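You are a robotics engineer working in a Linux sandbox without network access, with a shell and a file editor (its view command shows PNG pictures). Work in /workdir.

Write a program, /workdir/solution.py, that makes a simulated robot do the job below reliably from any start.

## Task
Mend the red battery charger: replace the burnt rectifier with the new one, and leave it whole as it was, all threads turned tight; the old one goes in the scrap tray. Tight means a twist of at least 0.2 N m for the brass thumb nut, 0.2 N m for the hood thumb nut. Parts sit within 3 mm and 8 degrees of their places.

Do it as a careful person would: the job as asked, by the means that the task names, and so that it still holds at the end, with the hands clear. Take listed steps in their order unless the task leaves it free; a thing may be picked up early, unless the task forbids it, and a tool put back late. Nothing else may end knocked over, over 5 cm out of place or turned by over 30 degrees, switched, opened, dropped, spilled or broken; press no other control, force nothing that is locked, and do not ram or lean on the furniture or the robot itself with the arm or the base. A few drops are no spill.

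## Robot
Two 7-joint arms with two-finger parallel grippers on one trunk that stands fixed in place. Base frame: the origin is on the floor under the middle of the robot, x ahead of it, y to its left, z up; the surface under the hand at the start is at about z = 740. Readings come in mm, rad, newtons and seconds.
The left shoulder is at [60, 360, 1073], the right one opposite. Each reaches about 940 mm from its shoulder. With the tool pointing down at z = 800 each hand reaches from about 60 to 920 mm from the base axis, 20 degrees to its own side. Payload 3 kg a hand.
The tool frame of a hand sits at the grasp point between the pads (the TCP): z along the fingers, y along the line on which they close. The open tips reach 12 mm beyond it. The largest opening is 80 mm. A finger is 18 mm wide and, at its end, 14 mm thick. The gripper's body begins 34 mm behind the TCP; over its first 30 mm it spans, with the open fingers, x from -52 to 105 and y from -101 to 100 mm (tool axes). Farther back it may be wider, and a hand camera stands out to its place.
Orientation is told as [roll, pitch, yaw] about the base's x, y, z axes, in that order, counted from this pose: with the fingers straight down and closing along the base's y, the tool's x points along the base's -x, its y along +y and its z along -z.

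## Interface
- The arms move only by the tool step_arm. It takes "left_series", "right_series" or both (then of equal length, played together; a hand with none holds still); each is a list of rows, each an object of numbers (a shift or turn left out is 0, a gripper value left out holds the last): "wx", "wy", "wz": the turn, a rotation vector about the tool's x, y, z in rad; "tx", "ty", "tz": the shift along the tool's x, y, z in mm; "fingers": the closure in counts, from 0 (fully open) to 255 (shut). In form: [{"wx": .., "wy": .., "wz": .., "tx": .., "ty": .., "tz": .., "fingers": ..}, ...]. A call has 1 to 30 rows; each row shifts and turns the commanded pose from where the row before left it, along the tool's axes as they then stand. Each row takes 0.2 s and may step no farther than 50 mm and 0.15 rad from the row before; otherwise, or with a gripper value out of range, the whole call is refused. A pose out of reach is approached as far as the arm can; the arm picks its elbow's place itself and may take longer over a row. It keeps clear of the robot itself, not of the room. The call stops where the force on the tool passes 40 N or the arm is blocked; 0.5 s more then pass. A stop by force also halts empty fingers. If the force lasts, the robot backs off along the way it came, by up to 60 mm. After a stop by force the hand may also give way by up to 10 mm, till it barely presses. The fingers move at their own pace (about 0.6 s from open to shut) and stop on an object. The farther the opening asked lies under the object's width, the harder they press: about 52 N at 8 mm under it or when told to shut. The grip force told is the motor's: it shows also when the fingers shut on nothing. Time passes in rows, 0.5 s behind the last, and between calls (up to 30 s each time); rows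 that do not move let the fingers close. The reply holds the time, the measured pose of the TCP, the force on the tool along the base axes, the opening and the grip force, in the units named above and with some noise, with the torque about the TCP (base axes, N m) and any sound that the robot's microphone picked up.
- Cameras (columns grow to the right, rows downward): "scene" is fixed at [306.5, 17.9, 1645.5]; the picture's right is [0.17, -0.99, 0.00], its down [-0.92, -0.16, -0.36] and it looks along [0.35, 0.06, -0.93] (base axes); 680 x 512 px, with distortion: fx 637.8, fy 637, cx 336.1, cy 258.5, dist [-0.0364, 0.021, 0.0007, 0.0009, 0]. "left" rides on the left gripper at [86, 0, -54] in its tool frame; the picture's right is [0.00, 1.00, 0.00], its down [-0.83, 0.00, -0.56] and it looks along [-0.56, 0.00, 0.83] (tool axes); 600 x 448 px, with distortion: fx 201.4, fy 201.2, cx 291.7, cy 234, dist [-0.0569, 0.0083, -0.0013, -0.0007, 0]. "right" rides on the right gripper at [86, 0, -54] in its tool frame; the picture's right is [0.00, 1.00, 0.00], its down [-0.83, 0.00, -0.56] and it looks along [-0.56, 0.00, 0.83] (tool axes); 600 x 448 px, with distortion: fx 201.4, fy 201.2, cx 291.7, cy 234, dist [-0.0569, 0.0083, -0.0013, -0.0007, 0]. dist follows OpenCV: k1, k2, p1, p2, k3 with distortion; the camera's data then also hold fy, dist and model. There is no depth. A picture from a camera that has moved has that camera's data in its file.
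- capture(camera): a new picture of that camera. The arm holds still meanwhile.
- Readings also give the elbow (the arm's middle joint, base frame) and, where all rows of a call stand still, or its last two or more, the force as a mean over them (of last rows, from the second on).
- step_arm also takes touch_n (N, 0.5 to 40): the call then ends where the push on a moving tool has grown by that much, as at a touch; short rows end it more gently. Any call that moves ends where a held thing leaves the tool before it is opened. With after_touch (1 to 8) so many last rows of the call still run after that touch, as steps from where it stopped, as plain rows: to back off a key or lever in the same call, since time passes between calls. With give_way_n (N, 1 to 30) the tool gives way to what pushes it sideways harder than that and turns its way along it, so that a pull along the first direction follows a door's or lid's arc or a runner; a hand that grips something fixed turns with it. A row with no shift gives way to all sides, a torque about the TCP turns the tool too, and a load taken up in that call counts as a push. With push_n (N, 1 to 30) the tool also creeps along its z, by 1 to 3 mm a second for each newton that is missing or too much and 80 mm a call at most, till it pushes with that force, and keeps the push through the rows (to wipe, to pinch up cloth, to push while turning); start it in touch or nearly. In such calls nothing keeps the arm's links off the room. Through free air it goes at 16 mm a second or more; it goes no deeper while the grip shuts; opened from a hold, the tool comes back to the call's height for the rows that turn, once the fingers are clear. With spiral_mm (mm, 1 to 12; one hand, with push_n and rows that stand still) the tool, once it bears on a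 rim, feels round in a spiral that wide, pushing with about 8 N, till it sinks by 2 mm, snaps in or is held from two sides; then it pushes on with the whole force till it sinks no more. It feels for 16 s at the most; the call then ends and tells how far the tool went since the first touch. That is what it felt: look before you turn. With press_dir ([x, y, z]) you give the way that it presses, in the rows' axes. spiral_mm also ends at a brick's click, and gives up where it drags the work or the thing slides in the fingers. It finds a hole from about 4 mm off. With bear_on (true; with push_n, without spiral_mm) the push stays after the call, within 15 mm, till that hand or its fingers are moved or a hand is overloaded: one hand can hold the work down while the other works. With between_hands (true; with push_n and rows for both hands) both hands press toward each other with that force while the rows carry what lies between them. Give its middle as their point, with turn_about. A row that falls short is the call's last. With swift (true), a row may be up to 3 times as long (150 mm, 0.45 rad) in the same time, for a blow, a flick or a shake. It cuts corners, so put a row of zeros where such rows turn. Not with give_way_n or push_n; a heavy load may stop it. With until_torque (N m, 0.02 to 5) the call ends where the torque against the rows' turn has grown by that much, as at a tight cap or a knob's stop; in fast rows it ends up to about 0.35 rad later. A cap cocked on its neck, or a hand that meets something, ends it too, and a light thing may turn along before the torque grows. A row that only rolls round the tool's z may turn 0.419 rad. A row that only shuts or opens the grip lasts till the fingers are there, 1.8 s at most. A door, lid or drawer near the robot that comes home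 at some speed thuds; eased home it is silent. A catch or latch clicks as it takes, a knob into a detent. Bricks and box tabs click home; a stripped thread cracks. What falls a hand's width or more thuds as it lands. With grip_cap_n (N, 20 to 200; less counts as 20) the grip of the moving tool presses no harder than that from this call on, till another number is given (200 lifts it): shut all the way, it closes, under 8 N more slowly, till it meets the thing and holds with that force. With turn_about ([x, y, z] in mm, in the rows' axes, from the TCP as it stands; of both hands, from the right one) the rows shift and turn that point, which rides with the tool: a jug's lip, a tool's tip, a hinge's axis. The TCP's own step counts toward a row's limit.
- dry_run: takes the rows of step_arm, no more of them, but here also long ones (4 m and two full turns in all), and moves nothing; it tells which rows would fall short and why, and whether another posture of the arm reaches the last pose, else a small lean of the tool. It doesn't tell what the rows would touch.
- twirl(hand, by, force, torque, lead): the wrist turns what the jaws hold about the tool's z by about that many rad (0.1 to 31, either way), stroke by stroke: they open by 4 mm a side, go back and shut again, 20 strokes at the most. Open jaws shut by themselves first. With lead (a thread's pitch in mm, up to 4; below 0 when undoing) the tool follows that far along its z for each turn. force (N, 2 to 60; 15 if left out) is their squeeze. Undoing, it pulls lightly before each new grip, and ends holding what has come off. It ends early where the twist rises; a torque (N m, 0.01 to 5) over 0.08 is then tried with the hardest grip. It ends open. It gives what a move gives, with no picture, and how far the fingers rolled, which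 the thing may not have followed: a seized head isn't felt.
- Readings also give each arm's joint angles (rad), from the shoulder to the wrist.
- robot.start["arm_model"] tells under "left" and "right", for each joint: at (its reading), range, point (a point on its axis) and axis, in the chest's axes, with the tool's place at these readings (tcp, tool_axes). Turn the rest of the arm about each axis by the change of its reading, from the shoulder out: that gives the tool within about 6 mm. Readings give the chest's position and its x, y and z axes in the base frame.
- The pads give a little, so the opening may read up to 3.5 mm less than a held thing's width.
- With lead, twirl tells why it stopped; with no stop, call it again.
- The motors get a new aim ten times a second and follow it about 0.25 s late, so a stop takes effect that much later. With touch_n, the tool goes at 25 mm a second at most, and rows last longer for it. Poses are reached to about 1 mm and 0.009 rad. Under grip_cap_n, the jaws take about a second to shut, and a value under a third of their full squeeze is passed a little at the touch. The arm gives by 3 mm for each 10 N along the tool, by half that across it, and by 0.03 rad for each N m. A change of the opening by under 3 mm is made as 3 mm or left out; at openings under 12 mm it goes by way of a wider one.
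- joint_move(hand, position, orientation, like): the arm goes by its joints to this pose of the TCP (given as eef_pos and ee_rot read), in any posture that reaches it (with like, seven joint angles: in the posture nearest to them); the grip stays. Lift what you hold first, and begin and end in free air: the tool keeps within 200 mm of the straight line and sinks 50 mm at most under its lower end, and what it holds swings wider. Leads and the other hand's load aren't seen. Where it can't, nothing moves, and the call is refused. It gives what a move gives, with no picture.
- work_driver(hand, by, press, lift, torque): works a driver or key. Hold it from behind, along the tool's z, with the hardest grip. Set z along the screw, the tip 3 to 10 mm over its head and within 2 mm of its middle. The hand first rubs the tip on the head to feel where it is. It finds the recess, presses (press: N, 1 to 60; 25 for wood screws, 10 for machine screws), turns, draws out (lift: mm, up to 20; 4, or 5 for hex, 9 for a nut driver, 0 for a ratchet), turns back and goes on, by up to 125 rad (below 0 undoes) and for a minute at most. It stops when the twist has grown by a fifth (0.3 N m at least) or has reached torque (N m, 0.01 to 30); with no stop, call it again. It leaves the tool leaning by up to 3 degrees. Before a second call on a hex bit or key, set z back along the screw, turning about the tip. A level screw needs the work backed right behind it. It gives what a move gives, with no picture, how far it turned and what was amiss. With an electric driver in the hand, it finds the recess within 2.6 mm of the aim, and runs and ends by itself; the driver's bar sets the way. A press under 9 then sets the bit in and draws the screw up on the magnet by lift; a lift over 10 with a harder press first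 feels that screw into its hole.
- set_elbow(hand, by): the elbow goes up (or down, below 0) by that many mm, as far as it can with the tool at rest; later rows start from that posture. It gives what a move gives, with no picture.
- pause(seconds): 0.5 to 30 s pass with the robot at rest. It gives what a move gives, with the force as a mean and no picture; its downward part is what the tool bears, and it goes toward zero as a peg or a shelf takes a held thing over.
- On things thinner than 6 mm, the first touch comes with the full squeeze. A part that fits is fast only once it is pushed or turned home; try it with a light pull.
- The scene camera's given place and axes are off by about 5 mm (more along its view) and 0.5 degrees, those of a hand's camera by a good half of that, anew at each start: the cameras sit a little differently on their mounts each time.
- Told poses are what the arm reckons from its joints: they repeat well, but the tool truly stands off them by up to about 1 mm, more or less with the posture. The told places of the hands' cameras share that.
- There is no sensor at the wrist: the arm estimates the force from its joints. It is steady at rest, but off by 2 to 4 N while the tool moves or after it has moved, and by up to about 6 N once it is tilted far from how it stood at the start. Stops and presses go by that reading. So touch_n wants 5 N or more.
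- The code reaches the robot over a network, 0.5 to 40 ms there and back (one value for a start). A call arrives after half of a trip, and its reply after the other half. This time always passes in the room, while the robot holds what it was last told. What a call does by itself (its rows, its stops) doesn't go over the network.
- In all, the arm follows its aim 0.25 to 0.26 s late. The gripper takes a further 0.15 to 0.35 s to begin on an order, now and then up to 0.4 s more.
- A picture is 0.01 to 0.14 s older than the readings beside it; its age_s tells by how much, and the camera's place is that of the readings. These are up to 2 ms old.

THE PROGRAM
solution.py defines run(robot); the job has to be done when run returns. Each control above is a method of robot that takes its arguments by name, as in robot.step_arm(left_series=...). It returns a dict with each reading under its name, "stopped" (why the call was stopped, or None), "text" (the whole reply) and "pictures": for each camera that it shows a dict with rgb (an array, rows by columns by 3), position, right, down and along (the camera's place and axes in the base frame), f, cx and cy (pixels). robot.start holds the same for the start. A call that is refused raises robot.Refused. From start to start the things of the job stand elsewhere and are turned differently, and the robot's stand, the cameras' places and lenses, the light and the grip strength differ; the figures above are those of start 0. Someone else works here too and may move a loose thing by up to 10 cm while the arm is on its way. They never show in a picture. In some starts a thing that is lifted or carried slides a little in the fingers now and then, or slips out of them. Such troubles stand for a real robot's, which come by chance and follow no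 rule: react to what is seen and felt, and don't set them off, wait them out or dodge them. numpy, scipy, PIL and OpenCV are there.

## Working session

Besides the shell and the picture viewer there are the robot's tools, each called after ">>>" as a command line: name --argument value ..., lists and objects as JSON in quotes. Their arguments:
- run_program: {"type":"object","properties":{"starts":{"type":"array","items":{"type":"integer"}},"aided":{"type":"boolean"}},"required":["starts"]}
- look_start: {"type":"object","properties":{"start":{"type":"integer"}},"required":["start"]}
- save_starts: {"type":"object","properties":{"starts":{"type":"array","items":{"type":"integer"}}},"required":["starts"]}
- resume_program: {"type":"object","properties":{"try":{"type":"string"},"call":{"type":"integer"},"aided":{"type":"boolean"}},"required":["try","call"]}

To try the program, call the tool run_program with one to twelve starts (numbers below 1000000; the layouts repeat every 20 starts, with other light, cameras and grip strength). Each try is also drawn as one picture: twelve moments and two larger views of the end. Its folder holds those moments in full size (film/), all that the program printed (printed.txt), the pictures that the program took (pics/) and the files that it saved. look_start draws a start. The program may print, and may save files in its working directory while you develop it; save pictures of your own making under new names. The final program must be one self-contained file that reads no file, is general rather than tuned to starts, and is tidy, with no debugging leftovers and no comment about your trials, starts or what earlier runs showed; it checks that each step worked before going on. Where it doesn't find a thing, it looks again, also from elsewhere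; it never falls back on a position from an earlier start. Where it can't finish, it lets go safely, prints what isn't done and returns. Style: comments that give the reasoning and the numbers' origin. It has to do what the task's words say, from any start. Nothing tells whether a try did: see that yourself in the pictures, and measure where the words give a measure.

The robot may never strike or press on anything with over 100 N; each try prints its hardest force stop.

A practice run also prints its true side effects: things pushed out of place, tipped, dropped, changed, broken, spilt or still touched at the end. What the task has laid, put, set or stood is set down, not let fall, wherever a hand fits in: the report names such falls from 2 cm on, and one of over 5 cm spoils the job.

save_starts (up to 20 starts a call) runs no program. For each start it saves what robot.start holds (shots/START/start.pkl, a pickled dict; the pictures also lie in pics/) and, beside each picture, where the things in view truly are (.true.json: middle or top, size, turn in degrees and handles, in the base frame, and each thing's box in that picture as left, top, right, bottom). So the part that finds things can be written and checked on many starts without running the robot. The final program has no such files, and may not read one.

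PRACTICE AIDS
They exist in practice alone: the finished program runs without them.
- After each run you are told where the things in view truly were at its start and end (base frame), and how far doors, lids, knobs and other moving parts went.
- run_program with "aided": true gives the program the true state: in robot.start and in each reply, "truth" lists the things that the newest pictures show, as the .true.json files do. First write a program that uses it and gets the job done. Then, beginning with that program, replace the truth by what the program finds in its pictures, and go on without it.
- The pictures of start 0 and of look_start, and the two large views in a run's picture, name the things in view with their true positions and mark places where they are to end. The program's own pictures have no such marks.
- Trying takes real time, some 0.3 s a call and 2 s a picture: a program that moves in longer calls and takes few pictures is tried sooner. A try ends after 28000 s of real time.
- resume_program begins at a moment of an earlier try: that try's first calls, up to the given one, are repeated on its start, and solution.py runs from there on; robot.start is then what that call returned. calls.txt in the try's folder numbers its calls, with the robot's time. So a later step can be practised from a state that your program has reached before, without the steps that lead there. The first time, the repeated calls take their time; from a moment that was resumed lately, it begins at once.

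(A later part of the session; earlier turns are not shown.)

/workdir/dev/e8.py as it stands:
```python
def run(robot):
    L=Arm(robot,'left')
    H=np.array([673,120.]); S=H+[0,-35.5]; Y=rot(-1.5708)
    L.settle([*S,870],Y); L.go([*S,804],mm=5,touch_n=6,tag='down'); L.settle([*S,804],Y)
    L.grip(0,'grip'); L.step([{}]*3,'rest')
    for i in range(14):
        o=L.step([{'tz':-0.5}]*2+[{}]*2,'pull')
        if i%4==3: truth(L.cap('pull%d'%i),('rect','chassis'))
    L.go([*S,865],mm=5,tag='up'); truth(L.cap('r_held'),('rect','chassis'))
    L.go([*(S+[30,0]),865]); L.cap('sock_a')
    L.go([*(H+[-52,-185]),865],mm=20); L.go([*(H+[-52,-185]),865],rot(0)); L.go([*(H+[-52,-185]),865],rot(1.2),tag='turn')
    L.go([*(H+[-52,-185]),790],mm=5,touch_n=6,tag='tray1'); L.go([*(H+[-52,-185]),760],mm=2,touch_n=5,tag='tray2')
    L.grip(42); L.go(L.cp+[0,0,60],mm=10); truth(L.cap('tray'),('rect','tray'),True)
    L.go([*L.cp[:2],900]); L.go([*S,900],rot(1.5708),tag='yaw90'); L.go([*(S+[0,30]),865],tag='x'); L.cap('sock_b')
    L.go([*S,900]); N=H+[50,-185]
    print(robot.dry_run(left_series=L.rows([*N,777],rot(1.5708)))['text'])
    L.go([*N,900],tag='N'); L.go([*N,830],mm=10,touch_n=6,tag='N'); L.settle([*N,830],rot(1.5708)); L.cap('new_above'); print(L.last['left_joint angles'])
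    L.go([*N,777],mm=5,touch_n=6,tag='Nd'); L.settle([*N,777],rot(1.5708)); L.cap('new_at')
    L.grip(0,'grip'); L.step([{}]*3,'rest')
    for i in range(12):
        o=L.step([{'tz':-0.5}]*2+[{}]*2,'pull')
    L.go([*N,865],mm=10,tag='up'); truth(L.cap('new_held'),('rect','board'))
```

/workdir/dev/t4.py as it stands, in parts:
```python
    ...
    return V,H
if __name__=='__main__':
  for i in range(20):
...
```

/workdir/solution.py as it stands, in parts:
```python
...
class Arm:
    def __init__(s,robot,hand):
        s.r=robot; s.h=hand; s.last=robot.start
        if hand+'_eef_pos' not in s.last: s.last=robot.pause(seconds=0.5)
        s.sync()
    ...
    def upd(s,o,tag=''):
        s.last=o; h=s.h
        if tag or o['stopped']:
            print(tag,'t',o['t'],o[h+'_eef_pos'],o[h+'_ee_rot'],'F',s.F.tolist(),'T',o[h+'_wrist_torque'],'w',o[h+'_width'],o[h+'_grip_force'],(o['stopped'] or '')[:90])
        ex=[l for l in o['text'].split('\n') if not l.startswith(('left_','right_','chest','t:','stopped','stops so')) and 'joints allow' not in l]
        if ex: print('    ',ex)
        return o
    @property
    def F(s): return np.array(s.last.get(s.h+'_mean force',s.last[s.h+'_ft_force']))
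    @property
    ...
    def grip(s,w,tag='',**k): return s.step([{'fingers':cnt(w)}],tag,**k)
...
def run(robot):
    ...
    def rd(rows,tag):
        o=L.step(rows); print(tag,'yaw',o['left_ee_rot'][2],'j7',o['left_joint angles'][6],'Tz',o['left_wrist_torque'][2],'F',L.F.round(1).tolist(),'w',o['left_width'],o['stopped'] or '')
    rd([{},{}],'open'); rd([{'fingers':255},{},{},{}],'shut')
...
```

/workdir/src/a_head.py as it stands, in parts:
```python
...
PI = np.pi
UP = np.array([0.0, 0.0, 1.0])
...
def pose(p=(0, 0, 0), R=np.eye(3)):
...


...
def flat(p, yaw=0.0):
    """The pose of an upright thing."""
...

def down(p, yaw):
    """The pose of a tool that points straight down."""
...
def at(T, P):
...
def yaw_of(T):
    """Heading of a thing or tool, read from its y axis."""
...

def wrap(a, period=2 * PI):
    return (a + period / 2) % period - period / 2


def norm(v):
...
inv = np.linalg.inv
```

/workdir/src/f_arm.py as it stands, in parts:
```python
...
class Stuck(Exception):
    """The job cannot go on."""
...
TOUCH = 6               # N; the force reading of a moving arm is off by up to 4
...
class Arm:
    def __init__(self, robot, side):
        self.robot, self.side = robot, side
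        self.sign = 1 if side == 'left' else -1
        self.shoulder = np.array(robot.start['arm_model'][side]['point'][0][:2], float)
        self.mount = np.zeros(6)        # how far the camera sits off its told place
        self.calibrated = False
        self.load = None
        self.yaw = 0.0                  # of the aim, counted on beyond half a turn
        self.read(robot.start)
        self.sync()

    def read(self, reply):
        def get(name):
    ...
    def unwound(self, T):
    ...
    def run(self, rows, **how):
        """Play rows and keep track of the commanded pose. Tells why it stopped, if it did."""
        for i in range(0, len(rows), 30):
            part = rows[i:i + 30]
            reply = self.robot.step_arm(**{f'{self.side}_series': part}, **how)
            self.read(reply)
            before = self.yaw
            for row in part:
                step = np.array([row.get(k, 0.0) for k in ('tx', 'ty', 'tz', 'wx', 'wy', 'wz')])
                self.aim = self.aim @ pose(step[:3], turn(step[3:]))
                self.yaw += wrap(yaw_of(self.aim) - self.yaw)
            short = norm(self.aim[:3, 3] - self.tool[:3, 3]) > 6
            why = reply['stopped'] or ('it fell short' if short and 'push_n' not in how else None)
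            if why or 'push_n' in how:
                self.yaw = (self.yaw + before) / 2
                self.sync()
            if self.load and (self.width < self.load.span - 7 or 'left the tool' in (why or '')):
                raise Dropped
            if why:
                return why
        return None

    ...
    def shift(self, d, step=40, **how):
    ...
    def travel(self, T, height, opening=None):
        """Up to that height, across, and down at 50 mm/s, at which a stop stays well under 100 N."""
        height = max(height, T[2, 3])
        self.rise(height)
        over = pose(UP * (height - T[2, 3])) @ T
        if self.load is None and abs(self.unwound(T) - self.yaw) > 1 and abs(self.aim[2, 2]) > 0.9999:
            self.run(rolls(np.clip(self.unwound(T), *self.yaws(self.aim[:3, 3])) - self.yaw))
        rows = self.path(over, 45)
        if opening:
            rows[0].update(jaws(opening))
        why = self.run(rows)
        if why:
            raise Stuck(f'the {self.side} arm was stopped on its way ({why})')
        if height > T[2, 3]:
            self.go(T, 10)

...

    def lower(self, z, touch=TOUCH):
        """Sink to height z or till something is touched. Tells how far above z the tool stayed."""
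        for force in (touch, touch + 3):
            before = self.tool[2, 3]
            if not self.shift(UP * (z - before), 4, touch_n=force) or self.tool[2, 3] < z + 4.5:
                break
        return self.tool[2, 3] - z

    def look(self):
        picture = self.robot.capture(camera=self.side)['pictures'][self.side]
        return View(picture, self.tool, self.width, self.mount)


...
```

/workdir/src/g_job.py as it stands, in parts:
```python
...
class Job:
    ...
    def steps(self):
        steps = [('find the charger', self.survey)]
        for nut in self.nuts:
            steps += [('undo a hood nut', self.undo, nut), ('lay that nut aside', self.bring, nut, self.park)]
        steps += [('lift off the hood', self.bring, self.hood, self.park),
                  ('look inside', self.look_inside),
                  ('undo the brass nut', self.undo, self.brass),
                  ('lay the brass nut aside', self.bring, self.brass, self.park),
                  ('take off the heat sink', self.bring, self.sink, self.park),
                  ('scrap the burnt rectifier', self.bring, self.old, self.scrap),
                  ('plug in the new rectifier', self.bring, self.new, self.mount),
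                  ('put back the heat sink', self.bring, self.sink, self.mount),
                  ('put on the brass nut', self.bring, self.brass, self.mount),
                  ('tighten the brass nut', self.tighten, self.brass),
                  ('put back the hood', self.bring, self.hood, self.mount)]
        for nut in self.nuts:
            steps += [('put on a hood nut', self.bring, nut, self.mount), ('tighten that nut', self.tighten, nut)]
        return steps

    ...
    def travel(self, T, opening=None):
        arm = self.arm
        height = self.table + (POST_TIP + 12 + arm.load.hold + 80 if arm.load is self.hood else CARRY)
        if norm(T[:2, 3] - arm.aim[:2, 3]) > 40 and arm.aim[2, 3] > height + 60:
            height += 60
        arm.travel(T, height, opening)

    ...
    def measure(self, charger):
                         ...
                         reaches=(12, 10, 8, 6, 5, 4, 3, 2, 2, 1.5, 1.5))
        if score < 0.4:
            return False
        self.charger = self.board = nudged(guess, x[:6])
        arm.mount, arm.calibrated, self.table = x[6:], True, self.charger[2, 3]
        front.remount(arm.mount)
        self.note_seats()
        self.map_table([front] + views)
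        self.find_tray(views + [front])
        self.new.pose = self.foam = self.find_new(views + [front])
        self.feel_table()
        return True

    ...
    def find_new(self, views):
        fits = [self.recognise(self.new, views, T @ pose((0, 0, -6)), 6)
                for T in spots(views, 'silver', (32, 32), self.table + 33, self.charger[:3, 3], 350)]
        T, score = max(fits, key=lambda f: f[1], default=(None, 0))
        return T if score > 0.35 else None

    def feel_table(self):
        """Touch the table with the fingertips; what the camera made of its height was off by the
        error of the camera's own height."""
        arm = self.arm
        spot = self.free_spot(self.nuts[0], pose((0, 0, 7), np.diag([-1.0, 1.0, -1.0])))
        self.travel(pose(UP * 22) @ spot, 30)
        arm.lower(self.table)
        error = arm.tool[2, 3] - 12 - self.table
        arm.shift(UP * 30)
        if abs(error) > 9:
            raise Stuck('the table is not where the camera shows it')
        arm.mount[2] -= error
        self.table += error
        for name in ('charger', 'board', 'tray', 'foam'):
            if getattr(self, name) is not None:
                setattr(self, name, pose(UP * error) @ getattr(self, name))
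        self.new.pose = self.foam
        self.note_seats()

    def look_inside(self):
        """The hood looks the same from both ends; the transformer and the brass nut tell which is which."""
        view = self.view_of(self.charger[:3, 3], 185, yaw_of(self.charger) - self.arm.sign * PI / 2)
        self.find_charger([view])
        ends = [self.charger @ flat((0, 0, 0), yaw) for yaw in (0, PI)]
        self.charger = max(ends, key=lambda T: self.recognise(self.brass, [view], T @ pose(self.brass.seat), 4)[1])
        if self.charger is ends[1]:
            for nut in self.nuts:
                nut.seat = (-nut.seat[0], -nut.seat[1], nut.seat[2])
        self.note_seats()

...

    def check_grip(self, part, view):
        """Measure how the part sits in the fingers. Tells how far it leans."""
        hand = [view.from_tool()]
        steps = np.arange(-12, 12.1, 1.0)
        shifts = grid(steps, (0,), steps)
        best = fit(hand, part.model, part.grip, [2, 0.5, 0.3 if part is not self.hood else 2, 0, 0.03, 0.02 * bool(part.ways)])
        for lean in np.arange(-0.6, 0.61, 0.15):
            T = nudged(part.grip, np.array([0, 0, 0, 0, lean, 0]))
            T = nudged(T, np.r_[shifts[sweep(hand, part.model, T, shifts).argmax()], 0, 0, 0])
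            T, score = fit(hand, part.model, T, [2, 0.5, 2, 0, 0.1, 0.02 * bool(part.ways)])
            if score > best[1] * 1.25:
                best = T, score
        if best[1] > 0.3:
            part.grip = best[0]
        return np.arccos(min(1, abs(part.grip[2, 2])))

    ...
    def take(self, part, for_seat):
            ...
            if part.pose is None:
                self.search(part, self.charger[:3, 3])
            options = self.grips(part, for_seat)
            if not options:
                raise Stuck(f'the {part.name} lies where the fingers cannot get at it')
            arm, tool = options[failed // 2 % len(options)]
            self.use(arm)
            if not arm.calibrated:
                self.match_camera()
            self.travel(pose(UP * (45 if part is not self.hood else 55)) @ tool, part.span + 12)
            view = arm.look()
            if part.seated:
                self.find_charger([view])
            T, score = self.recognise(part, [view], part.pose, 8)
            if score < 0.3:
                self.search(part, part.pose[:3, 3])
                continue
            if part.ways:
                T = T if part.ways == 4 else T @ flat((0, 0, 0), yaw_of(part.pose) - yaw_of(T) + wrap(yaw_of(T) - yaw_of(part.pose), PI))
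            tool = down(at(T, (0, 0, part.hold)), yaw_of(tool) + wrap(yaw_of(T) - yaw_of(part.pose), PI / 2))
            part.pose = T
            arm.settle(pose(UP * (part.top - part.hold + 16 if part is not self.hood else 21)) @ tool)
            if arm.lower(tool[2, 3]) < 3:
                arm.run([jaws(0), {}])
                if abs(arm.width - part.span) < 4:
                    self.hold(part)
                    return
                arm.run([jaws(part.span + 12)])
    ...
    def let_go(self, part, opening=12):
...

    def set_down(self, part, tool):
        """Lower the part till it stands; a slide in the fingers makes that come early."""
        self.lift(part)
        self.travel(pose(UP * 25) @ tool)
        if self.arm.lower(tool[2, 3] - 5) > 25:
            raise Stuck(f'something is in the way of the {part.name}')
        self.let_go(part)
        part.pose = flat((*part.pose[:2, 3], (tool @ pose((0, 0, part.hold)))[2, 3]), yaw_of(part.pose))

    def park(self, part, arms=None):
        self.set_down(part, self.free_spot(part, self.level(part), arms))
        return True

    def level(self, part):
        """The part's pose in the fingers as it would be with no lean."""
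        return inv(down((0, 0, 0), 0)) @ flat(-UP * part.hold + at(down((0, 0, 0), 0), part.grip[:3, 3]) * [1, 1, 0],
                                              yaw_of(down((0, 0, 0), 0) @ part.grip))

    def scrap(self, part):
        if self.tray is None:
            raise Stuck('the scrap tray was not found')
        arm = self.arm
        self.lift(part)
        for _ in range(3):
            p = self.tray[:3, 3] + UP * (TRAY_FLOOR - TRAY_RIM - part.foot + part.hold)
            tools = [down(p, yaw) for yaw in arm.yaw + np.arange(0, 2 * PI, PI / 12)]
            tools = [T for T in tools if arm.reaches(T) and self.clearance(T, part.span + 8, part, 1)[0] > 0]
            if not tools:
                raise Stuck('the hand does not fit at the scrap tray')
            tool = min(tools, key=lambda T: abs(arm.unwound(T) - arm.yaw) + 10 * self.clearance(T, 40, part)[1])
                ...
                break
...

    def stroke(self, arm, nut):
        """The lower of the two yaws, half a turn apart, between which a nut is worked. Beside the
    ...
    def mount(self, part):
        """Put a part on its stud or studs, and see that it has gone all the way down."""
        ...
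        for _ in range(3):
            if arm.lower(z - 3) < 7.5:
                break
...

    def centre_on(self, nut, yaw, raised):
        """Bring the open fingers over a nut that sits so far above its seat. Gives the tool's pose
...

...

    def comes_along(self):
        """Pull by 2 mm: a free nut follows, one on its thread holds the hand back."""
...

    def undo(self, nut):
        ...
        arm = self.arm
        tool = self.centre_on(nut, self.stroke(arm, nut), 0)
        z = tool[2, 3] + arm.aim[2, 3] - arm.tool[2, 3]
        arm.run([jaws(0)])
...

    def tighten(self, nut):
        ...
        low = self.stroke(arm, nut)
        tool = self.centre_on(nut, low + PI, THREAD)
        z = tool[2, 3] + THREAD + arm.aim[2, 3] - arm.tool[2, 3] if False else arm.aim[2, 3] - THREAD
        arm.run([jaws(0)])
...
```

```bash
cd /workdir; python - <<'EOF'
s=open('src/f_arm.py').read()
a=s.index("    def lower(self"); b=s.index("    def look(self)")
s=s[:a]+'''    def lower(self, z, beyond=0.0):
        """Sink to height z, or so far beyond it, till something is touched. Tells how far above z
        the tool stayed. An early stop is tried again a little harder, as it may be a false one."""
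        for force in (TOUCH, TOUCH + 3):
            self.shift(UP * (z - beyond - self.tool[2, 3]), 4, touch_n=force)
            if self.tool[2, 3] < z + 1.5:
                break
        return self.tool[2, 3] - z

'''+s[b:]
s=s.replace("> 0.9999","> 0.999")
open('src/f_arm.py','w').write(s)
s=open('src/g_job.py').read()
a=s.index("    def level(self"); b=s.index("    def scrap(self")
s=s[:a]+s[b:]
s=s.replace("self.level(part)","level(part.grip)")
s=s.replace("""        if norm(T[:2, 3] - arm.aim[:2, 3]) > 40 and arm.aim[2, 3] > height + 60:
            height += 60
""","""        if norm(T[:2, 3] - arm.aim[:2, 3]) < 10 and abs(arm.unwound(T) - arm.yaw) < 0.2:
            height = arm.aim[2, 3]
        elif arm.aim[2, 3] > height + 60:
            height += 60
""")
s=s.replace("""            if part.ways:
                T = T if part.ways == 4 else T @ flat((0, 0, 0), yaw_of(part.pose) - yaw_of(T) + wrap(yaw_of(T) - yaw_of(part.pose), PI))
""","")
s=s.replace("z = tool[2, 3] + THREAD + arm.aim[2, 3] - arm.tool[2, 3] if False else arm.aim[2, 3] - THREAD","z = arm.aim[2, 3] - THREAD")
s=s.replace("        tool = self.centre_on(nut, low + PI, THREAD)","        self.centre_on(nut, low + PI, THREAD)")
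s=s.replace("""        tool = self.centre_on(nut, self.stroke(arm, nut), 0)
        z = tool[2, 3] + arm.aim[2, 3] - arm.tool[2, 3]""","""        self.centre_on(nut, self.stroke(arm, nut), 0)
        z = arm.aim[2, 3]""")
s=s.replace("arm.lower(z - 3) < 7.5","arm.lower(z, 3) < 4.5")
s=s.replace("self.arm.lower(tool[2, 3] - 5) > 25","self.arm.lower(tool[2, 3], 6) > 20")
s=s.replace("""        self.let_go(part)
        part.pose = flat((*part.pose[:2, 3], (tool @ pose((0, 0, part.hold)))[2, 3]), yaw_of(part.pose))""","""        z = (tool @ part.grip)[2, 3]
        self.let_go(part)
        part.pose = flat((*part.pose[:2, 3], z), yaw_of(part.pose))""")
s=s.replace("arm.lower(self.table)\n","arm.lower(self.table + 12, 12)\n")
open('src/g_job.py','w').write(s)
s=open('src/a_head.py').read()
s=s.replace('''def wrap(''','''def level(grip):
    """A part's pose in the tool's frame without its lean."""
    tool = down((0, 0, 0), 0)
    return inv(tool) @ flat(at(tool, grip[:3, 3]), yaw_of(tool @ grip))


def wrap(''')
open('src/a_head.py','w').write(s)
EOF
cat > dev/hook.py <<'EOF'


# ================= development hook
import pickle, base64, time, traceback
np.set_printoptions(precision=1, suppress=True, linewidth=200)
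_S = dict(n=0, pic=0, t=0.0, last=None)
_LOG = open('log.txt', 'w')
def _log(*a):
    print('[%4d %6.1f]' % (_S['n'], _S['t']), *a, file=_LOG); _LOG.flush()
def _f(v):
    if isinstance(v, np.ndarray) and v.shape == (4, 4):
        return '%s y%.1f t%.1f' % (v[:3, 3], np.degrees(yaw_of(v)), np.degrees(np.arccos(min(1, abs(v[2, 2])))))
    if isinstance(v, Part): return v.name
    if isinstance(v, Arm): return v.side
    if isinstance(v, View): return 'view'
    if isinstance(v, (tuple, list)): return '(' + ', '.join(_f(x) for x in v) + ')'
    if isinstance(v, float): return '%.2f' % v
    if callable(v): return getattr(v, '__name__', '?')
    return str(v)
_NAMES = ('nut', 'hood', 'chassis', 'board', 'rect', 'sink', 'tray')
def _truth(o):
    return ' | '.join('%s %s y%d t%d' % (x['name'].replace('thumb ', '').replace('charger ', '').replace(' rectifier', ''), '%d,%d,%d' % tuple(x['centre']), x['yaw'] + 90, x['tilt'])
                      for x in o.get('truth') or [] if any(k in x['name'] for k in _NAMES) and 'centre' in x)
class _Robot:
    def __init__(s, r): s.r = r; s.start = r.start; s.Refused = r.Refused
    def __getattr__(s, k):
        def call(**kw):
            o = getattr(s.r, k)(**kw); _S['n'] += 1; _S['t'] = o.get('t', _S['t']); _S['last'] = o
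            ex = [l for l in o['text'].split('\n') if not l.startswith(('left_', 'right_', 'chest', 't:', 'stopped', 'stops so', 'truth')) and 'joints allow' not in l and l.strip()]
            if k == 'step_arm':
                h = 'left' if 'left_series' in kw else 'right'; rows = kw[h + '_series']
                how = {a: b for a, b in kw.items() if 'series' not in a}
                _log('   .', h[0], len(rows), how or '', o[h + '_eef_pos'], o[h + '_ee_rot'], 'F', o[h + '_ft_force'], 'Tz', o[h + '_wrist_torque'][2], 'w', o[h + '_width'], 'j7', o[h + '_joint angles'][6], 'STOP ' + o['stopped'][:110] if o['stopped'] else '', ex or '')
            return o
        return call
_look = Arm.look
def _look2(self):
    v = _look(self); o = _S['last']; _S['pic'] += 1
    name = 'v%04d' % _S['n']
    pickle.dump(dict(pictures=o['pictures'], truth=o.get('truth'), p=self.tool[:3, 3], R=self.tool[:3, :3], w=self.width, mount=self.mount.copy(), state=_state(_S['job'])), open(name + '.pkl', 'wb'))
    _log('LOOK', name, _truth(o))
    return v
Arm.look = _look2
def _wrap(cls, name):
    fn = getattr(cls, name)
    def g(self, *a, **k):
        if name in _ENTER: _log('>', name, *[_f(x) for x in a])
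        r = fn(self, *a, **k)
        extra = ''
        if name == 'find_charger': extra = _f(self.charger)
        if name == 'find_tray': extra = _f(self.tray)
        if name == 'check_grip': extra = _f(a[0].grip) + ' world ' + _f(self.arm.tool @ a[0].grip)
        if name in ('feel_table', 'match_camera'): extra = 'table %.1f mount %s' % (self.table, self.arm.mount * [1, 1, 1, 1e3, 1e3, 1e3])
        if name not in _ENTER or r is not None: _log('<', name, *[_f(x) for x in a if isinstance(x, Part)], '=', _f(r), extra)
        return r
    g.__name__ = name
    setattr(cls, name, g)
_ENTER = ('bring', 'take', 'search', 'undo', 'tighten', 'mount', 'park', 'scrap', 'set_down')
for _n in _ENTER + ('find_charger', 'find_tray', 'check_grip', 'feel_table', 'match_camera', 'recognise', 'free_spot', 'snug', 'comes_along', 'measure', 'centre_on'):
    if hasattr(Job, _n): _wrap(Job, _n)
def _state(job):
    st = {k: v for k, v in vars(job).items() if isinstance(v, (np.ndarray, float, int, bool, np.floating, type(None)))}
    st['_arms'] = [{k: v for k, v in vars(a).items() if k not in ('robot', 'load')} for a in job.arms]
    st['_loads'] = [job.parts.index(a.load) if a.load else None for a in job.arms]
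    st['_parts'] = [{k: v for k, v in vars(p).items() if k in ('pose', 'grip', 'seated', 'seat', 'strokes')} for p in job.parts]
    st['_arm'] = [job.arms.index(a) if a else None for a in (job.arm, job.worker)]
    st['_strokes'] = {job.parts.index(p): n for p, n in getattr(job, 'strokes', {}).items()}
    st['_n'] = _S['n']
    return st
def _restore(job, st):
    for k, v in st.items():
        if k[0] != '_': setattr(job, k, v)
    for a, d, l in zip(job.arms, st['_arms'], st['_loads']): vars(a).update(d); a.load = None if l is None else job.parts[l]
    for p, d in zip(job.parts, st['_parts']): vars(p).update(d)
    job.arm, job.worker = [None if i is None else job.arms[i] for i in st['_arm']]
    job.strokes = {job.parts[i]: n for i, n in st['_strokes'].items()}
_steps = Job.steps
def _steps2(self):
    def w(action):
        def g(*a):
            pickle.dump(_state(self), open('ck%02d.pkl' % self.done, 'wb')); _log('=== STEP', self.done)
            if self.done == STOP_AT: raise Stuck('dev stop')
            return action(*a)
        return g
    return [(n, w(a), *t) for n, a, *t in _steps(self)]
Job.steps = _steps2
_init = Job.__init__
def _init2(self, robot):
    if RESUME:
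        st = pickle.loads(base64.b64decode(RESUME)); _S['n'] = st['_n']
        fake = {'arm_model': {s: {'point': [[60, y, 0]]} for s, y in (('left', 360), ('right', -360))}}
        for s in ('left', 'right'): fake.update({s + '_ee_rot': [0, 0, 0], s + '_eef_pos': [0, 0, 0], s + '_width': 80, s + '_wrist_torque': [0, 0, 0], s + '_ft_force': [0, 0, 0]})
        robot.start = fake
    _init(self, robot); _S['job'] = self
    if RESUME: _restore(self, st)
    if EXTRA: EXTRA(self)
Job.__init__ = _init2
_run = run
def run(robot):
    t0 = time.time()
    import builtins
    global print
    def print(*a, **k):
        if 'file' in k: return builtins.print(*a, **k)
        _log('PRINT', *a)
        if not str(a[0]).startswith('done'): builtins.print(*a, **k)
    try: _run(_Robot(robot))
    except Exception: _log(traceback.format_exc()); builtins.print(traceback.format_exc()[-900:])
    print('steps done', _S['job'].done, 'real %.0f s' % (time.time() - t0))
EOF
cat > build.py <<'EOF'
import sys,glob,base64,pickle,argparse
ap=argparse.ArgumentParser(); ap.add_argument('--dev',action='store_true'); ap.add_argument('--ck'); ap.add_argument('--stop',type=int,default=-1); ap.add_argument('--extra'); a=ap.parse_args()
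src=''.join(open(f).read() for f in sorted(glob.glob('/workdir/src/[a-z]_*.py')))
if a.dev or a.ck or a.extra:
    r=b''
    if a.ck:
        r=open(a.ck,'rb').read(); st=pickle.loads(r)
        if 'state' in st: st=st['state']; r=pickle.dumps(st)
        print('resume at call',st['_n'])
    src+='\nRESUME=%r\nSTOP_AT=%d\nEXTRA=None\n'%(base64.b64encode(r),a.stop)+open('/workdir/dev/hook.py').read()
    if a.extra: src+='\n'+open(a.extra).read()
compile(src,'s','exec'); open('/workdir/solution.py','w').write(src)
EOF
python build.py --dev --stop 3; python -m pyflakes solution.py 2>/dev/null | head
```

```text
(no output)
```

>>> run_program --starts '[27]' --aided true

```text
start 27: the program ran to its end; ended at 141 s after 70 calls; force stops 0; side effects: none; picture: runs/017_start27/film.png
truly, at the start (base frame, mm): new rectifier middle [673.0, -165.0, 762.0], turned -90.0 degrees; charger hood middle [623.0, 20.0, 816.0], turned -90.0 degrees; hood thumb nut middle [581.0, 90.0, 846.0], turned -90.0 degrees; hood thumb nut middle [665.0, -50.0, 846.0], turned -90.0 degrees; scrap top [571.0, -165.0, 753.0], turned -90.0 degrees; lead plate pack middle [588.0, -308.0, 803.0], turned -90.0 degrees; lead plate pack middle [588.0, -370.0, 803.0], turned -90.0 degrees; lead plate pack middle [708.0, -308.0, 803.0], turned -90.0 degrees; lead plate pack middle [708.0, -370.0, 803.0], turned -90.0 degrees; lead plate pack middle [588.0, -432.0, 803.0], turned -90.0 degrees; scrap tray middle [571.0, -165.0, 759.0], turned -90.0 degrees; plate stand middle [648.0, -370.0, 751.0], turned -90.0 degrees; charger chassis middle [617.0, 20.0, 801.0], turned -90.0 degrees; lead plate pack middle [708.0, -432.0, 803.0], turned -90.0 degrees; repair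 board middle [623.0, 0.0, 750.0], turned -90.0 degrees; folded blue t-shirt middle [691.0, 428.0, 769.0], turned -89.0 degrees
truly, at the end (base frame, mm): new rectifier middle [673.0, -165.0, 762.0], turned -90.0 degrees; charger hood middle [622.0, 21.0, 816.0], turned -90.0 degrees; hood thumb nut middle [462.0, 91.0, 747.0], turned -103.0 degrees; hood thumb nut middle [664.0, -49.0, 846.0], turned -90.0 degrees; scrap top [571.0, -165.0, 753.0], turned -90.0 degrees; charger chassis middle [616.0, 21.0, 801.0], turned -90.0 degrees; repair board middle [623.0, 0.0, 750.0], turned -90.0 degrees; scrap tray middle [571.0, -165.0, 759.0], turned -90.0 degrees; folded blue t-shirt middle [691.0, 428.0, 769.0], turned -89.0 degrees; folded blue t-shirt middle [699.0, 431.0, 749.0], turned -91.0 degrees; lead plate pack middle [588.0, -308.0, 803.0], turned -90.0 degrees
stopped: dev stop
not done: undo a hood nut; lay that nut aside; lift off the hood; look inside; undo the brass nut; lay the brass nut aside; take off the heat sink; scrap the burnt rectifier; plug in the new rectifier; put back the heat sink; put on the brass nut; tighten the brass nut; put back the hood; put on a hood nut; tighten that nut; put on a hood nut; tighten that nut
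steps done 3 real 214 s
```

```bash
cd /workdir; ls; ls runs; wc -l src/*.py; cat runs/017_start27/log.txt | cut -c1-220 | head -150
```

```text
build.py
dev
lst.py
mm.py
mont.py
pics
runs
shots
solution.py
src
start0
tmp
002_start0
003_start0
004_start0
005_start0
006_start0
007_start0
008_start0
009_start0
010_start0
011_start9
012_start9
013_start9
014_start9
015_start9
016_start9
017_start27
   65 src/a_head.py
   43 src/b_shapes.py
  148 src/c_view.py
   84 src/d_kit.py
   52 src/e_find.py
  157 src/f_arm.py
  614 src/g_job.py
    8 src/z_run.py
 1171 total
[   0    0.0] === STEP 0
[   1    3.4]    . l 8  [420.6, 509.3, 1080.7] [0.002, 0.0, -0.002] F [0.1, 0.4, -1.5] Tz 0.0 w 79.9 j7 -0.255  
[   2    6.3]    . r 8  [438.1, 22.3, 1009.9] [0.0, 0.0, 0.0] F [-0.5, 0.5, 0.2] Tz 0.01 w 79.9 j7 0.806  
[   3    6.3] LOOK v0003 new 673,-165,762 y0 t0 | hood 623,20,816 y0 t0 | hood nut 581,90,846 y0 t0 | hood nut 665,-50,846 y0 t0 | chassis 617,20,801 y0 t0 | repair board 623,0,750 y0 t0 | scrap tray 571,-165,759 y0 t0
[   4    9.8]    . r 10  [437.9, 23.1, 1010.1] [0.004, 0.0, -2.438] F [1.2, 0.5, 0.0] Tz -0.01 w 79.9 j7 -3.028  
[   5   11.3]    . r 5  [619.3, 19.8, 950.2] [0.001, -0.003, -2.44] F [-0.2, 0.5, -0.2] Tz -0.04 w 79.9 j7 -3.108  
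[   6   12.0]    . r 1  [619.4, 20.4, 940.2] [0.004, 0.0, -2.44] F [-0.4, 0.6, 1.4] Tz 0.02 w 79.9 j7 -3.101  
[   7   12.0] LOOK v0007 new 673,-165,762 y0 t0 | hood 623,20,816 y0 t0 | hood nut 581,90,846 y0 t0 | hood nut 665,-50,846 y0 t0 | chassis 617,20,801 y0 t0 | repair board 623,0,750 y0 t0 | scrap tray 571,-165,759 y0 t0
[   8   13.3]    . r 4  [619.3, 20.3, 939.9] [-0.002, 0.002, 2.29] F [0.9, 0.8, -0.4] Tz -0.03 w 79.9 j7 -1.655  
[   9   14.1]    . r 1  [619.2, 20.2, 940.1] [-0.002, 0.002, 2.299] F [1.0, 0.2, -0.5] Tz -0.05 w 79.9 j7 -1.662  
[  10   14.1] LOOK v0010 new 673,-165,762 y0 t0 | hood 623,20,816 y0 t0 | hood nut 581,90,846 y0 t0 | hood nut 665,-50,846 y0 t0 | chassis 617,20,801 y0 t0 | repair board 623,0,750 y0 t0 | scrap tray 571,-165,759 y0 t0
[  11   15.4]    . r 4  [619.7, 19.7, 940.3] [0.002, -0.004, 0.74] F [1.5, -0.5, -0.7] Tz -0.01 w 79.9 j7 -0.192  
[  12   16.1]    . r 1  [619.6, 19.9, 940.2] [0.002, -0.004, 0.749] F [2.0, -0.4, -0.8] Tz -0.02 w 79.9 j7 -0.199  
[  13   16.1] LOOK v0013 new 673,-165,762 y0 t0 | hood 623,20,816 y0 t0 | hood nut 581,90,846 y0 t0 | hood nut 665,-50,846 y0 t0 | chassis 617,20,801 y0 t0 | repair board 623,0,750 y0 t0 | scrap tray 571,-165,759 y0 t0
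[  14   17.5]    . r 4  [619.8, 20.3, 939.6] [0.002, 0.002, -0.815] F [-1.2, 1.7, -1.4] Tz 0.1 w 79.9 j7 1.26  
[  15   18.2]    . r 1  [619.5, 20.6, 939.8] [0.003, 0.002, -0.805] F [-1.2, 1.8, -1.0] Tz 0.09 w 79.9 j7 1.251  
[  16   18.2] LOOK v0016 new 673,-165,762 y0 t0 | hood 623,20,816 y0 t0 | hood nut 581,90,846 y0 t0 | hood nut 665,-50,846 y0 t0 | chassis 617,20,801 y0 t0 | repair board 623,0,750 y0 t0 | scrap tray 571,-165,759 y0 t0
[  16   18.2] < find_tray = True [ 570.4 -164.3  773.8] y-0.1 t0.0
[  16   18.2] < recognise new rectifier = ([ 672.6 -163.3  771.8] y0.3 t0.0, 0.54) 
[  16   18.2] < recognise new rectifier = ([950.8  29.2 771.8] y29.2 t0.0, 0.18) 
[  16   18.2] < recognise new rectifier = ([ 823.8 -168.8  771.8] y115.8 t0.0, 0.10) 
[  16   18.2] < recognise new rectifier = ([731.3 307.6 771.8] y1.8 t0.0, 0.17) 
[  16   18.2] < free_spot hood nut = [453.1   0.6 758.8] y43.9 t0.0 
[  17   22.8]    . r 4  [619.4, 20.1, 939.7] [-0.002, 0.002, 0.773] F [-1.0, -1.0, -1.1] Tz -0.03 w 79.9 j7 -0.227  
[  18   24.2]    . r 4  [452.7, 0.5, 894.8] [0.0, -0.003, 0.764] F [-0.9, 1.1, 1.5] Tz 0.06 w 29.9 j7 -0.047  
[  19   27.2]    . r 12  [452.4, 1.3, 780.1] [0.002, 0.0, 0.766] F [-1.1, 1.0, 0.0] Tz 0.08 w 29.9 j7 -0.093  
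[  20   29.5]    . r 9 {'touch_n': 6} [453.2, 0.7, 752.7] [0.0, 0.0, 0.766] F [-2.1, -0.3, -0.3] Tz 0.1 w 29.9 j7 -0.098 STOP stopped in row 9 (right hand): the force on the tool changed by as much as was asked; the comm
[  21   30.2]    . r 1  [452.8, 0.3, 782.5] [0.002, 0.0, 0.766] F [-0.6, 0.9, -0.9] Tz 0.13 w 29.9 j7 -0.089  
[  21   30.2] < feel_table = None table 740.7 mount [-2.7  1.2  4.1 -1.3 -4.2 -0.3]
[  21   30.2] < measure = True 
[  21   30.2] PRINT done: find the charger
[  21   30.2] === STEP 1
[  21   30.2] > undo hood nut
[  22   31.7]    . r 5  [452.6, 0.6, 895.6] [0.002, 0.0, 0.766] F [-1.2, 0.8, -2.3] Tz -0.04 w 29.9 j7 -0.049  
[  23   33.1]    . r 4  [452.7, 0.6, 896.1] [0.002, -0.002, -0.628] F [-1.0, -0.1, -2.4] Tz 0.17 w 29.9 j7 1.311  
[  24   34.4]    . r 4  [580.5, 91.0, 896.5] [-0.002, 0.0, -0.62] F [-1.0, -2.1, -1.2] Tz -0.04 w 36.0 j7 1.23  
[  25   34.4] LOOK v0025 new 673,-165,762 y0 t0 | hood 623,20,816 y0 t0 | hood nut 581,90,846 y0 t0 | hood nut 665,-50,846 y0 t0 | chassis 617,20,801 y0 t0 | repair board 623,0,750 y0 t0 | scrap tray 571,-165,759 y0 t0
[  25   34.4] < find_charger = True [621.8  20.3 740.7] y-0.0 t0.0
[  25   34.4] < recognise hood nut = ([580.8  90.6 846.7] y-0.0 t0.0, 0.64) 
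[  26   35.8]    . r 4  [580.3, 90.9, 869.3] [0.002, -0.002, -0.618] F [-0.5, 0.0, 1.6] Tz 0.11 w 36.0 j7 1.223  
[  27   36.5]    . r 1  [580.2, 90.8, 869.1] [0.002, -0.002, -0.618] F [-0.4, 0.0, 1.5] Tz 0.1 w 36.0 j7 1.223  
[  28   37.2]    . r 1  [580.3, 90.8, 869.1] [0.002, -0.002, -0.62] F [-0.4, 0.0, 1.6] Tz 0.1 w 36.0 j7 1.223  
[  29   37.9]    . r 1  [581.9, 90.7, 868.0] [-0.005, 0.008, -0.619] F [-0.4, 0.1, 0.2] Tz 0.02 w 36.0 j7 1.216  
[  30   38.6]    . r 1  [580.9, 90.7, 869.2] [0.001, -0.002, -0.62] F [-0.9, 0.7, 0.4] Tz 0.02 w 36.0 j7 1.223  
[  31   39.9]    . r 4 {'touch_n': 6} [580.8, 90.5, 854.0] [0.001, -0.002, -0.62] F [0.8, 0.6, 0.6] Tz 0.19 w 36.0 j7 1.22  
[  31   39.9] < centre_on hood nut = [580.8  90.6 854. ] y-35.5 t0.0 
[  32   41.0]    . r 1  [580.7, 90.4, 854.1] [0.001, -0.002, -0.618] F [0.0, 0.0, 0.6] Tz 0.28 w 24.5 j7 1.22  
[  33   43.2]    . r 8  [581.3, 90.0, 854.4] [0.002, 0.002, 2.522] F [1.4, -0.1, -0.9] Tz 0.06 w 24.5 j7 -1.623  
[  34   47.5]    . r 13  [580.7, 90.6, 854.5] [-0.004, -0.002, -0.627] F [-1.7, -0.4, -0.2] Tz 0.1 w 24.5 j7 1.234  
[  35   49.6]    . r 8  [581.1, 90.1, 854.7] [-0.002, 0.002, 2.52] F [2.8, -0.3, -0.7] Tz 0.04 w 24.5 j7 -1.621  
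[  36   53.6]    . r 13  [580.7, 90.6, 855.0] [0.0, 0.0, -0.625] F [-0.2, -0.3, -0.3] Tz 0.25 w 24.5 j7 1.246  
[  37   55.8]    . r 8  [580.8, 90.4, 855.2] [-0.004, 0.007, 2.517] F [-0.5, -1.5, 0.8] Tz 0.19 w 24.5 j7 -1.599  
[  38   60.0]    . r 13  [580.7, 90.7, 855.3] [-0.002, -0.003, -0.625] F [-0.4, -0.8, 0.3] Tz 0.12 w 24.5 j7 1.25  
[  39   62.1]    . r 8  [581.0, 90.3, 855.6] [-0.002, 0.002, 2.522] F [-1.0, 0.2, -0.5] Tz 0.14 w 24.5 j7 -1.595  
[  40   66.3]    . r 13  [580.6, 90.7, 855.6] [0.004, -0.002, -0.627] F [1.0, 0.5, -0.2] Tz 0.15 w 24.5 j7 1.264  
[  41   68.5]    . r 8  [581.0, 90.5, 856.1] [0.002, 0.003, 2.52] F [-0.1, 0.0, -0.6] Tz 0.1 w 24.5 j7 -1.595  
[  42   72.5]    . r 13  [580.7, 90.4, 856.0] [0.0, 0.0, -0.627] F [1.8, 0.5, 0.2] Tz 0.08 w 24.5 j7 1.271  
[  43   74.6]    . r 8  [580.4, 90.5, 856.2] [0.0, 0.001, 2.522] F [0.1, 2.2, -0.7] Tz 0.14 w 24.5 j7 -1.59  
[  44   78.8]    . r 13  [580.6, 90.7, 856.2] [-0.007, 0.003, -0.625] F [-2.1, -1.5, -0.2] Tz 0.02 w 24.5 j7 1.274  
[  45   81.0]    . r 8  [580.8, 90.4, 856.6] [0.0, 0.0, 2.519] F [1.5, 0.8, 0.1] Tz 0.0 w 24.5 j7 -1.583  
[  46   85.2]    . r 13  [581.0, 90.2, 856.8] [0.002, -0.002, -0.627] F [-0.3, -1.5, 1.4] Tz 0.09 w 24.5 j7 1.286  
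[  47   87.3]    . r 8  [580.5, 90.5, 857.0] [0.005, 0.002, 2.517] F [-0.8, -0.7, -1.0] Tz 0.02 w 24.5 j7 -1.576  
[  48   88.2]    . r 2  [580.5, 90.5, 857.1] [0.004, 0.002, 2.513] F [-0.1, -0.1, -3.6] Tz 0.03 w 24.5 j7 -1.573  
[  48   88.2] < comes_along = False 
[  49   92.3]    . r 13  [580.8, 90.5, 856.9] [0.002, -0.001, -0.621] F [-1.4, 2.3, -0.6] Tz 0.04 w 24.1 j7 1.286  
[  50   94.4]    . r 8  [580.8, 90.4, 857.2] [0.0, 0.002, 2.521] F [-0.7, -1.3, 1.5] Tz 0.01 w 24.1 j7 -1.562  
[  51   95.3]    . r 2  [580.8, 90.4, 857.2] [0.0, 0.0, 2.517] F [0.0, -0.9, -3.1] Tz 0.03 w 24.1 j7 -1.56  
[  51   95.3] < comes_along = False 
[  52   99.9]    . r 13  [580.6, 90.5, 857.8] [-0.004, 0.003, -0.627] F [0.4, 0.3, 1.4] Tz 0.07 w 24.1 j7 1.302  
[  53  102.0]    . r 8  [580.3, 90.5, 858.0] [-0.002, 0.005, 2.522] F [-0.8, 0.5, 0.1] Tz 0.09 w 24.1 j7 -1.548  
[  54  102.9]    . r 2  [580.3, 90.5, 858.0] [-0.002, 0.006, 2.518] F [0.8, 2.6, -5.8] Tz 0.09 w 24.1 j7 -1.545  
[  54  102.9] < comes_along = False 
[  55  107.4]    . r 13  [580.6, 90.4, 858.0] [0.002, 0.002, -0.62] F [-1.0, 1.3, -0.5] Tz 0.02 w 24.1 j7 1.307  
[  56  109.5]    . r 8  [580.5, 90.6, 858.6] [0.0, 0.003, 2.52] F [1.0, -0.1, -1.7] Tz 0.06 w 23.5 j7 -1.539  
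[  57  110.4]    . r 2  [580.5, 90.5, 858.6] [0.0, 0.004, 2.517] F [1.7, 0.6, -6.5] Tz 0.07 w 23.5 j7 -1.538  
[  57  110.4] < comes_along = False 
[  58  115.0]    . r 13  [580.9, 90.4, 858.7] [0.002, 0.002, -0.626] F [1.4, 0.1, -2.0] Tz 0.07 w 23.5 j7 1.321  
[  59  117.1]    . r 8  [580.4, 90.7, 858.9] [0.002, 0.003, 2.519] F [-0.3, -1.2, -1.6] Tz 0.06 w 23.5 j7 -1.532  
[  60  118.0]    . r 2  [580.4, 90.7, 858.9] [0.001, 0.002, 2.517] F [-0.6, 1.3, -5.8] Tz 0.05 w 23.5 j7 -1.532  
[  60  118.0] < comes_along = False 
[  61  122.5]    . r 13  [580.9, 90.4, 858.6] [-0.001, 0.0, -0.627] F [-0.9, 0.8, 1.0] Tz 0.1 w 23.5 j7 1.328  
[  62  124.6]    . r 8  [580.4, 90.7, 858.6] [0.0, -0.002, 2.517] F [-0.5, -0.2, -0.1] Tz 0.02 w 23.5 j7 -1.531  
[  63  125.5]    . r 2  [580.5, 90.4, 860.7] [0.0, 0.0, 2.517] F [-0.4, -0.4, -2.3] Tz -0.03 w 23.5 j7 -1.531  
[  63  125.5] < comes_along = True 
[  63  125.5] PRINT done: undo a hood nut
[  63  125.5] === STEP 2
[  63  125.5] > bring hood nut park
[  63  125.5] > park hood nut
[  63  125.5] < free_spot hood nut = [463.1  90.6 755. ] y-35.7 t0.0 
[  63  125.5] > set_down hood nut [463.1  90.6 755. ] y-35.7 t0.0
[  64  126.8]    . r 4  [580.7, 90.3, 879.3] [0.0, -0.002, 2.517] F [0.4, 1.7, -1.7] Tz -0.03 w 23.5 j7 -1.539  
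[  65  127.5]    . r 1  [580.9, 89.9, 890.5] [0.0, -0.002, 2.517] F [0.1, 1.3, -1.4] Tz -0.02 w 23.5 j7 -1.546  
[  66  132.8]    . r 23  [463.1, 91.0, 891.4] [0.002, 0.0, -0.621] F [-0.4, 0.0, -1.9] Tz 0.05 w 23.5 j7 1.492  
[  67  135.7]    . r 12  [463.7, 91.0, 780.7] [0.002, -0.002, -0.627] F [-1.1, 0.0, 0.3] Tz 0.19 w 23.5 j7 1.511  
[  68  138.1]    . r 8 {'touch_n': 6} [463.0, 91.2, 754.1] [0.002, -0.002, -0.628] F [0.0, -0.5, -0.5] Tz 0.13 w 23.5 j7 1.515 STOP stopped in row 8 (right hand): the force on the tool changed by as much as was asked; th
[  69  139.2]    . r 1  [462.9, 91.2, 754.0] [0.002, -0.002, -0.628] F [-0.1, -0.6, -0.7] Tz 0.14 w 37.4 j7 1.515  
[  70  140.5]    . r 4  [462.9, 91.2, 799.1] [0.002, 0.0, -0.628] F [0.4, 0.0, -2.1] Tz -0.02 w 37.4 j7 1.508  
[  70  140.5] < park hood nut = True 
[  70  140.5] PRINT done: lay that nut aside
[  70  140.5] === STEP 3
[  70  140.5] PRINT stopped: dev stop
[  70  140.5] PRINT not done: undo a hood nut; lay that nut aside; lift off the hood; look inside; undo the brass nut; lay the brass nut aside; take off the heat sink; scrap the burnt rectifier; plug in the new rectifier
[  70  140.5] PRINT steps done 3 real 214 s
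```

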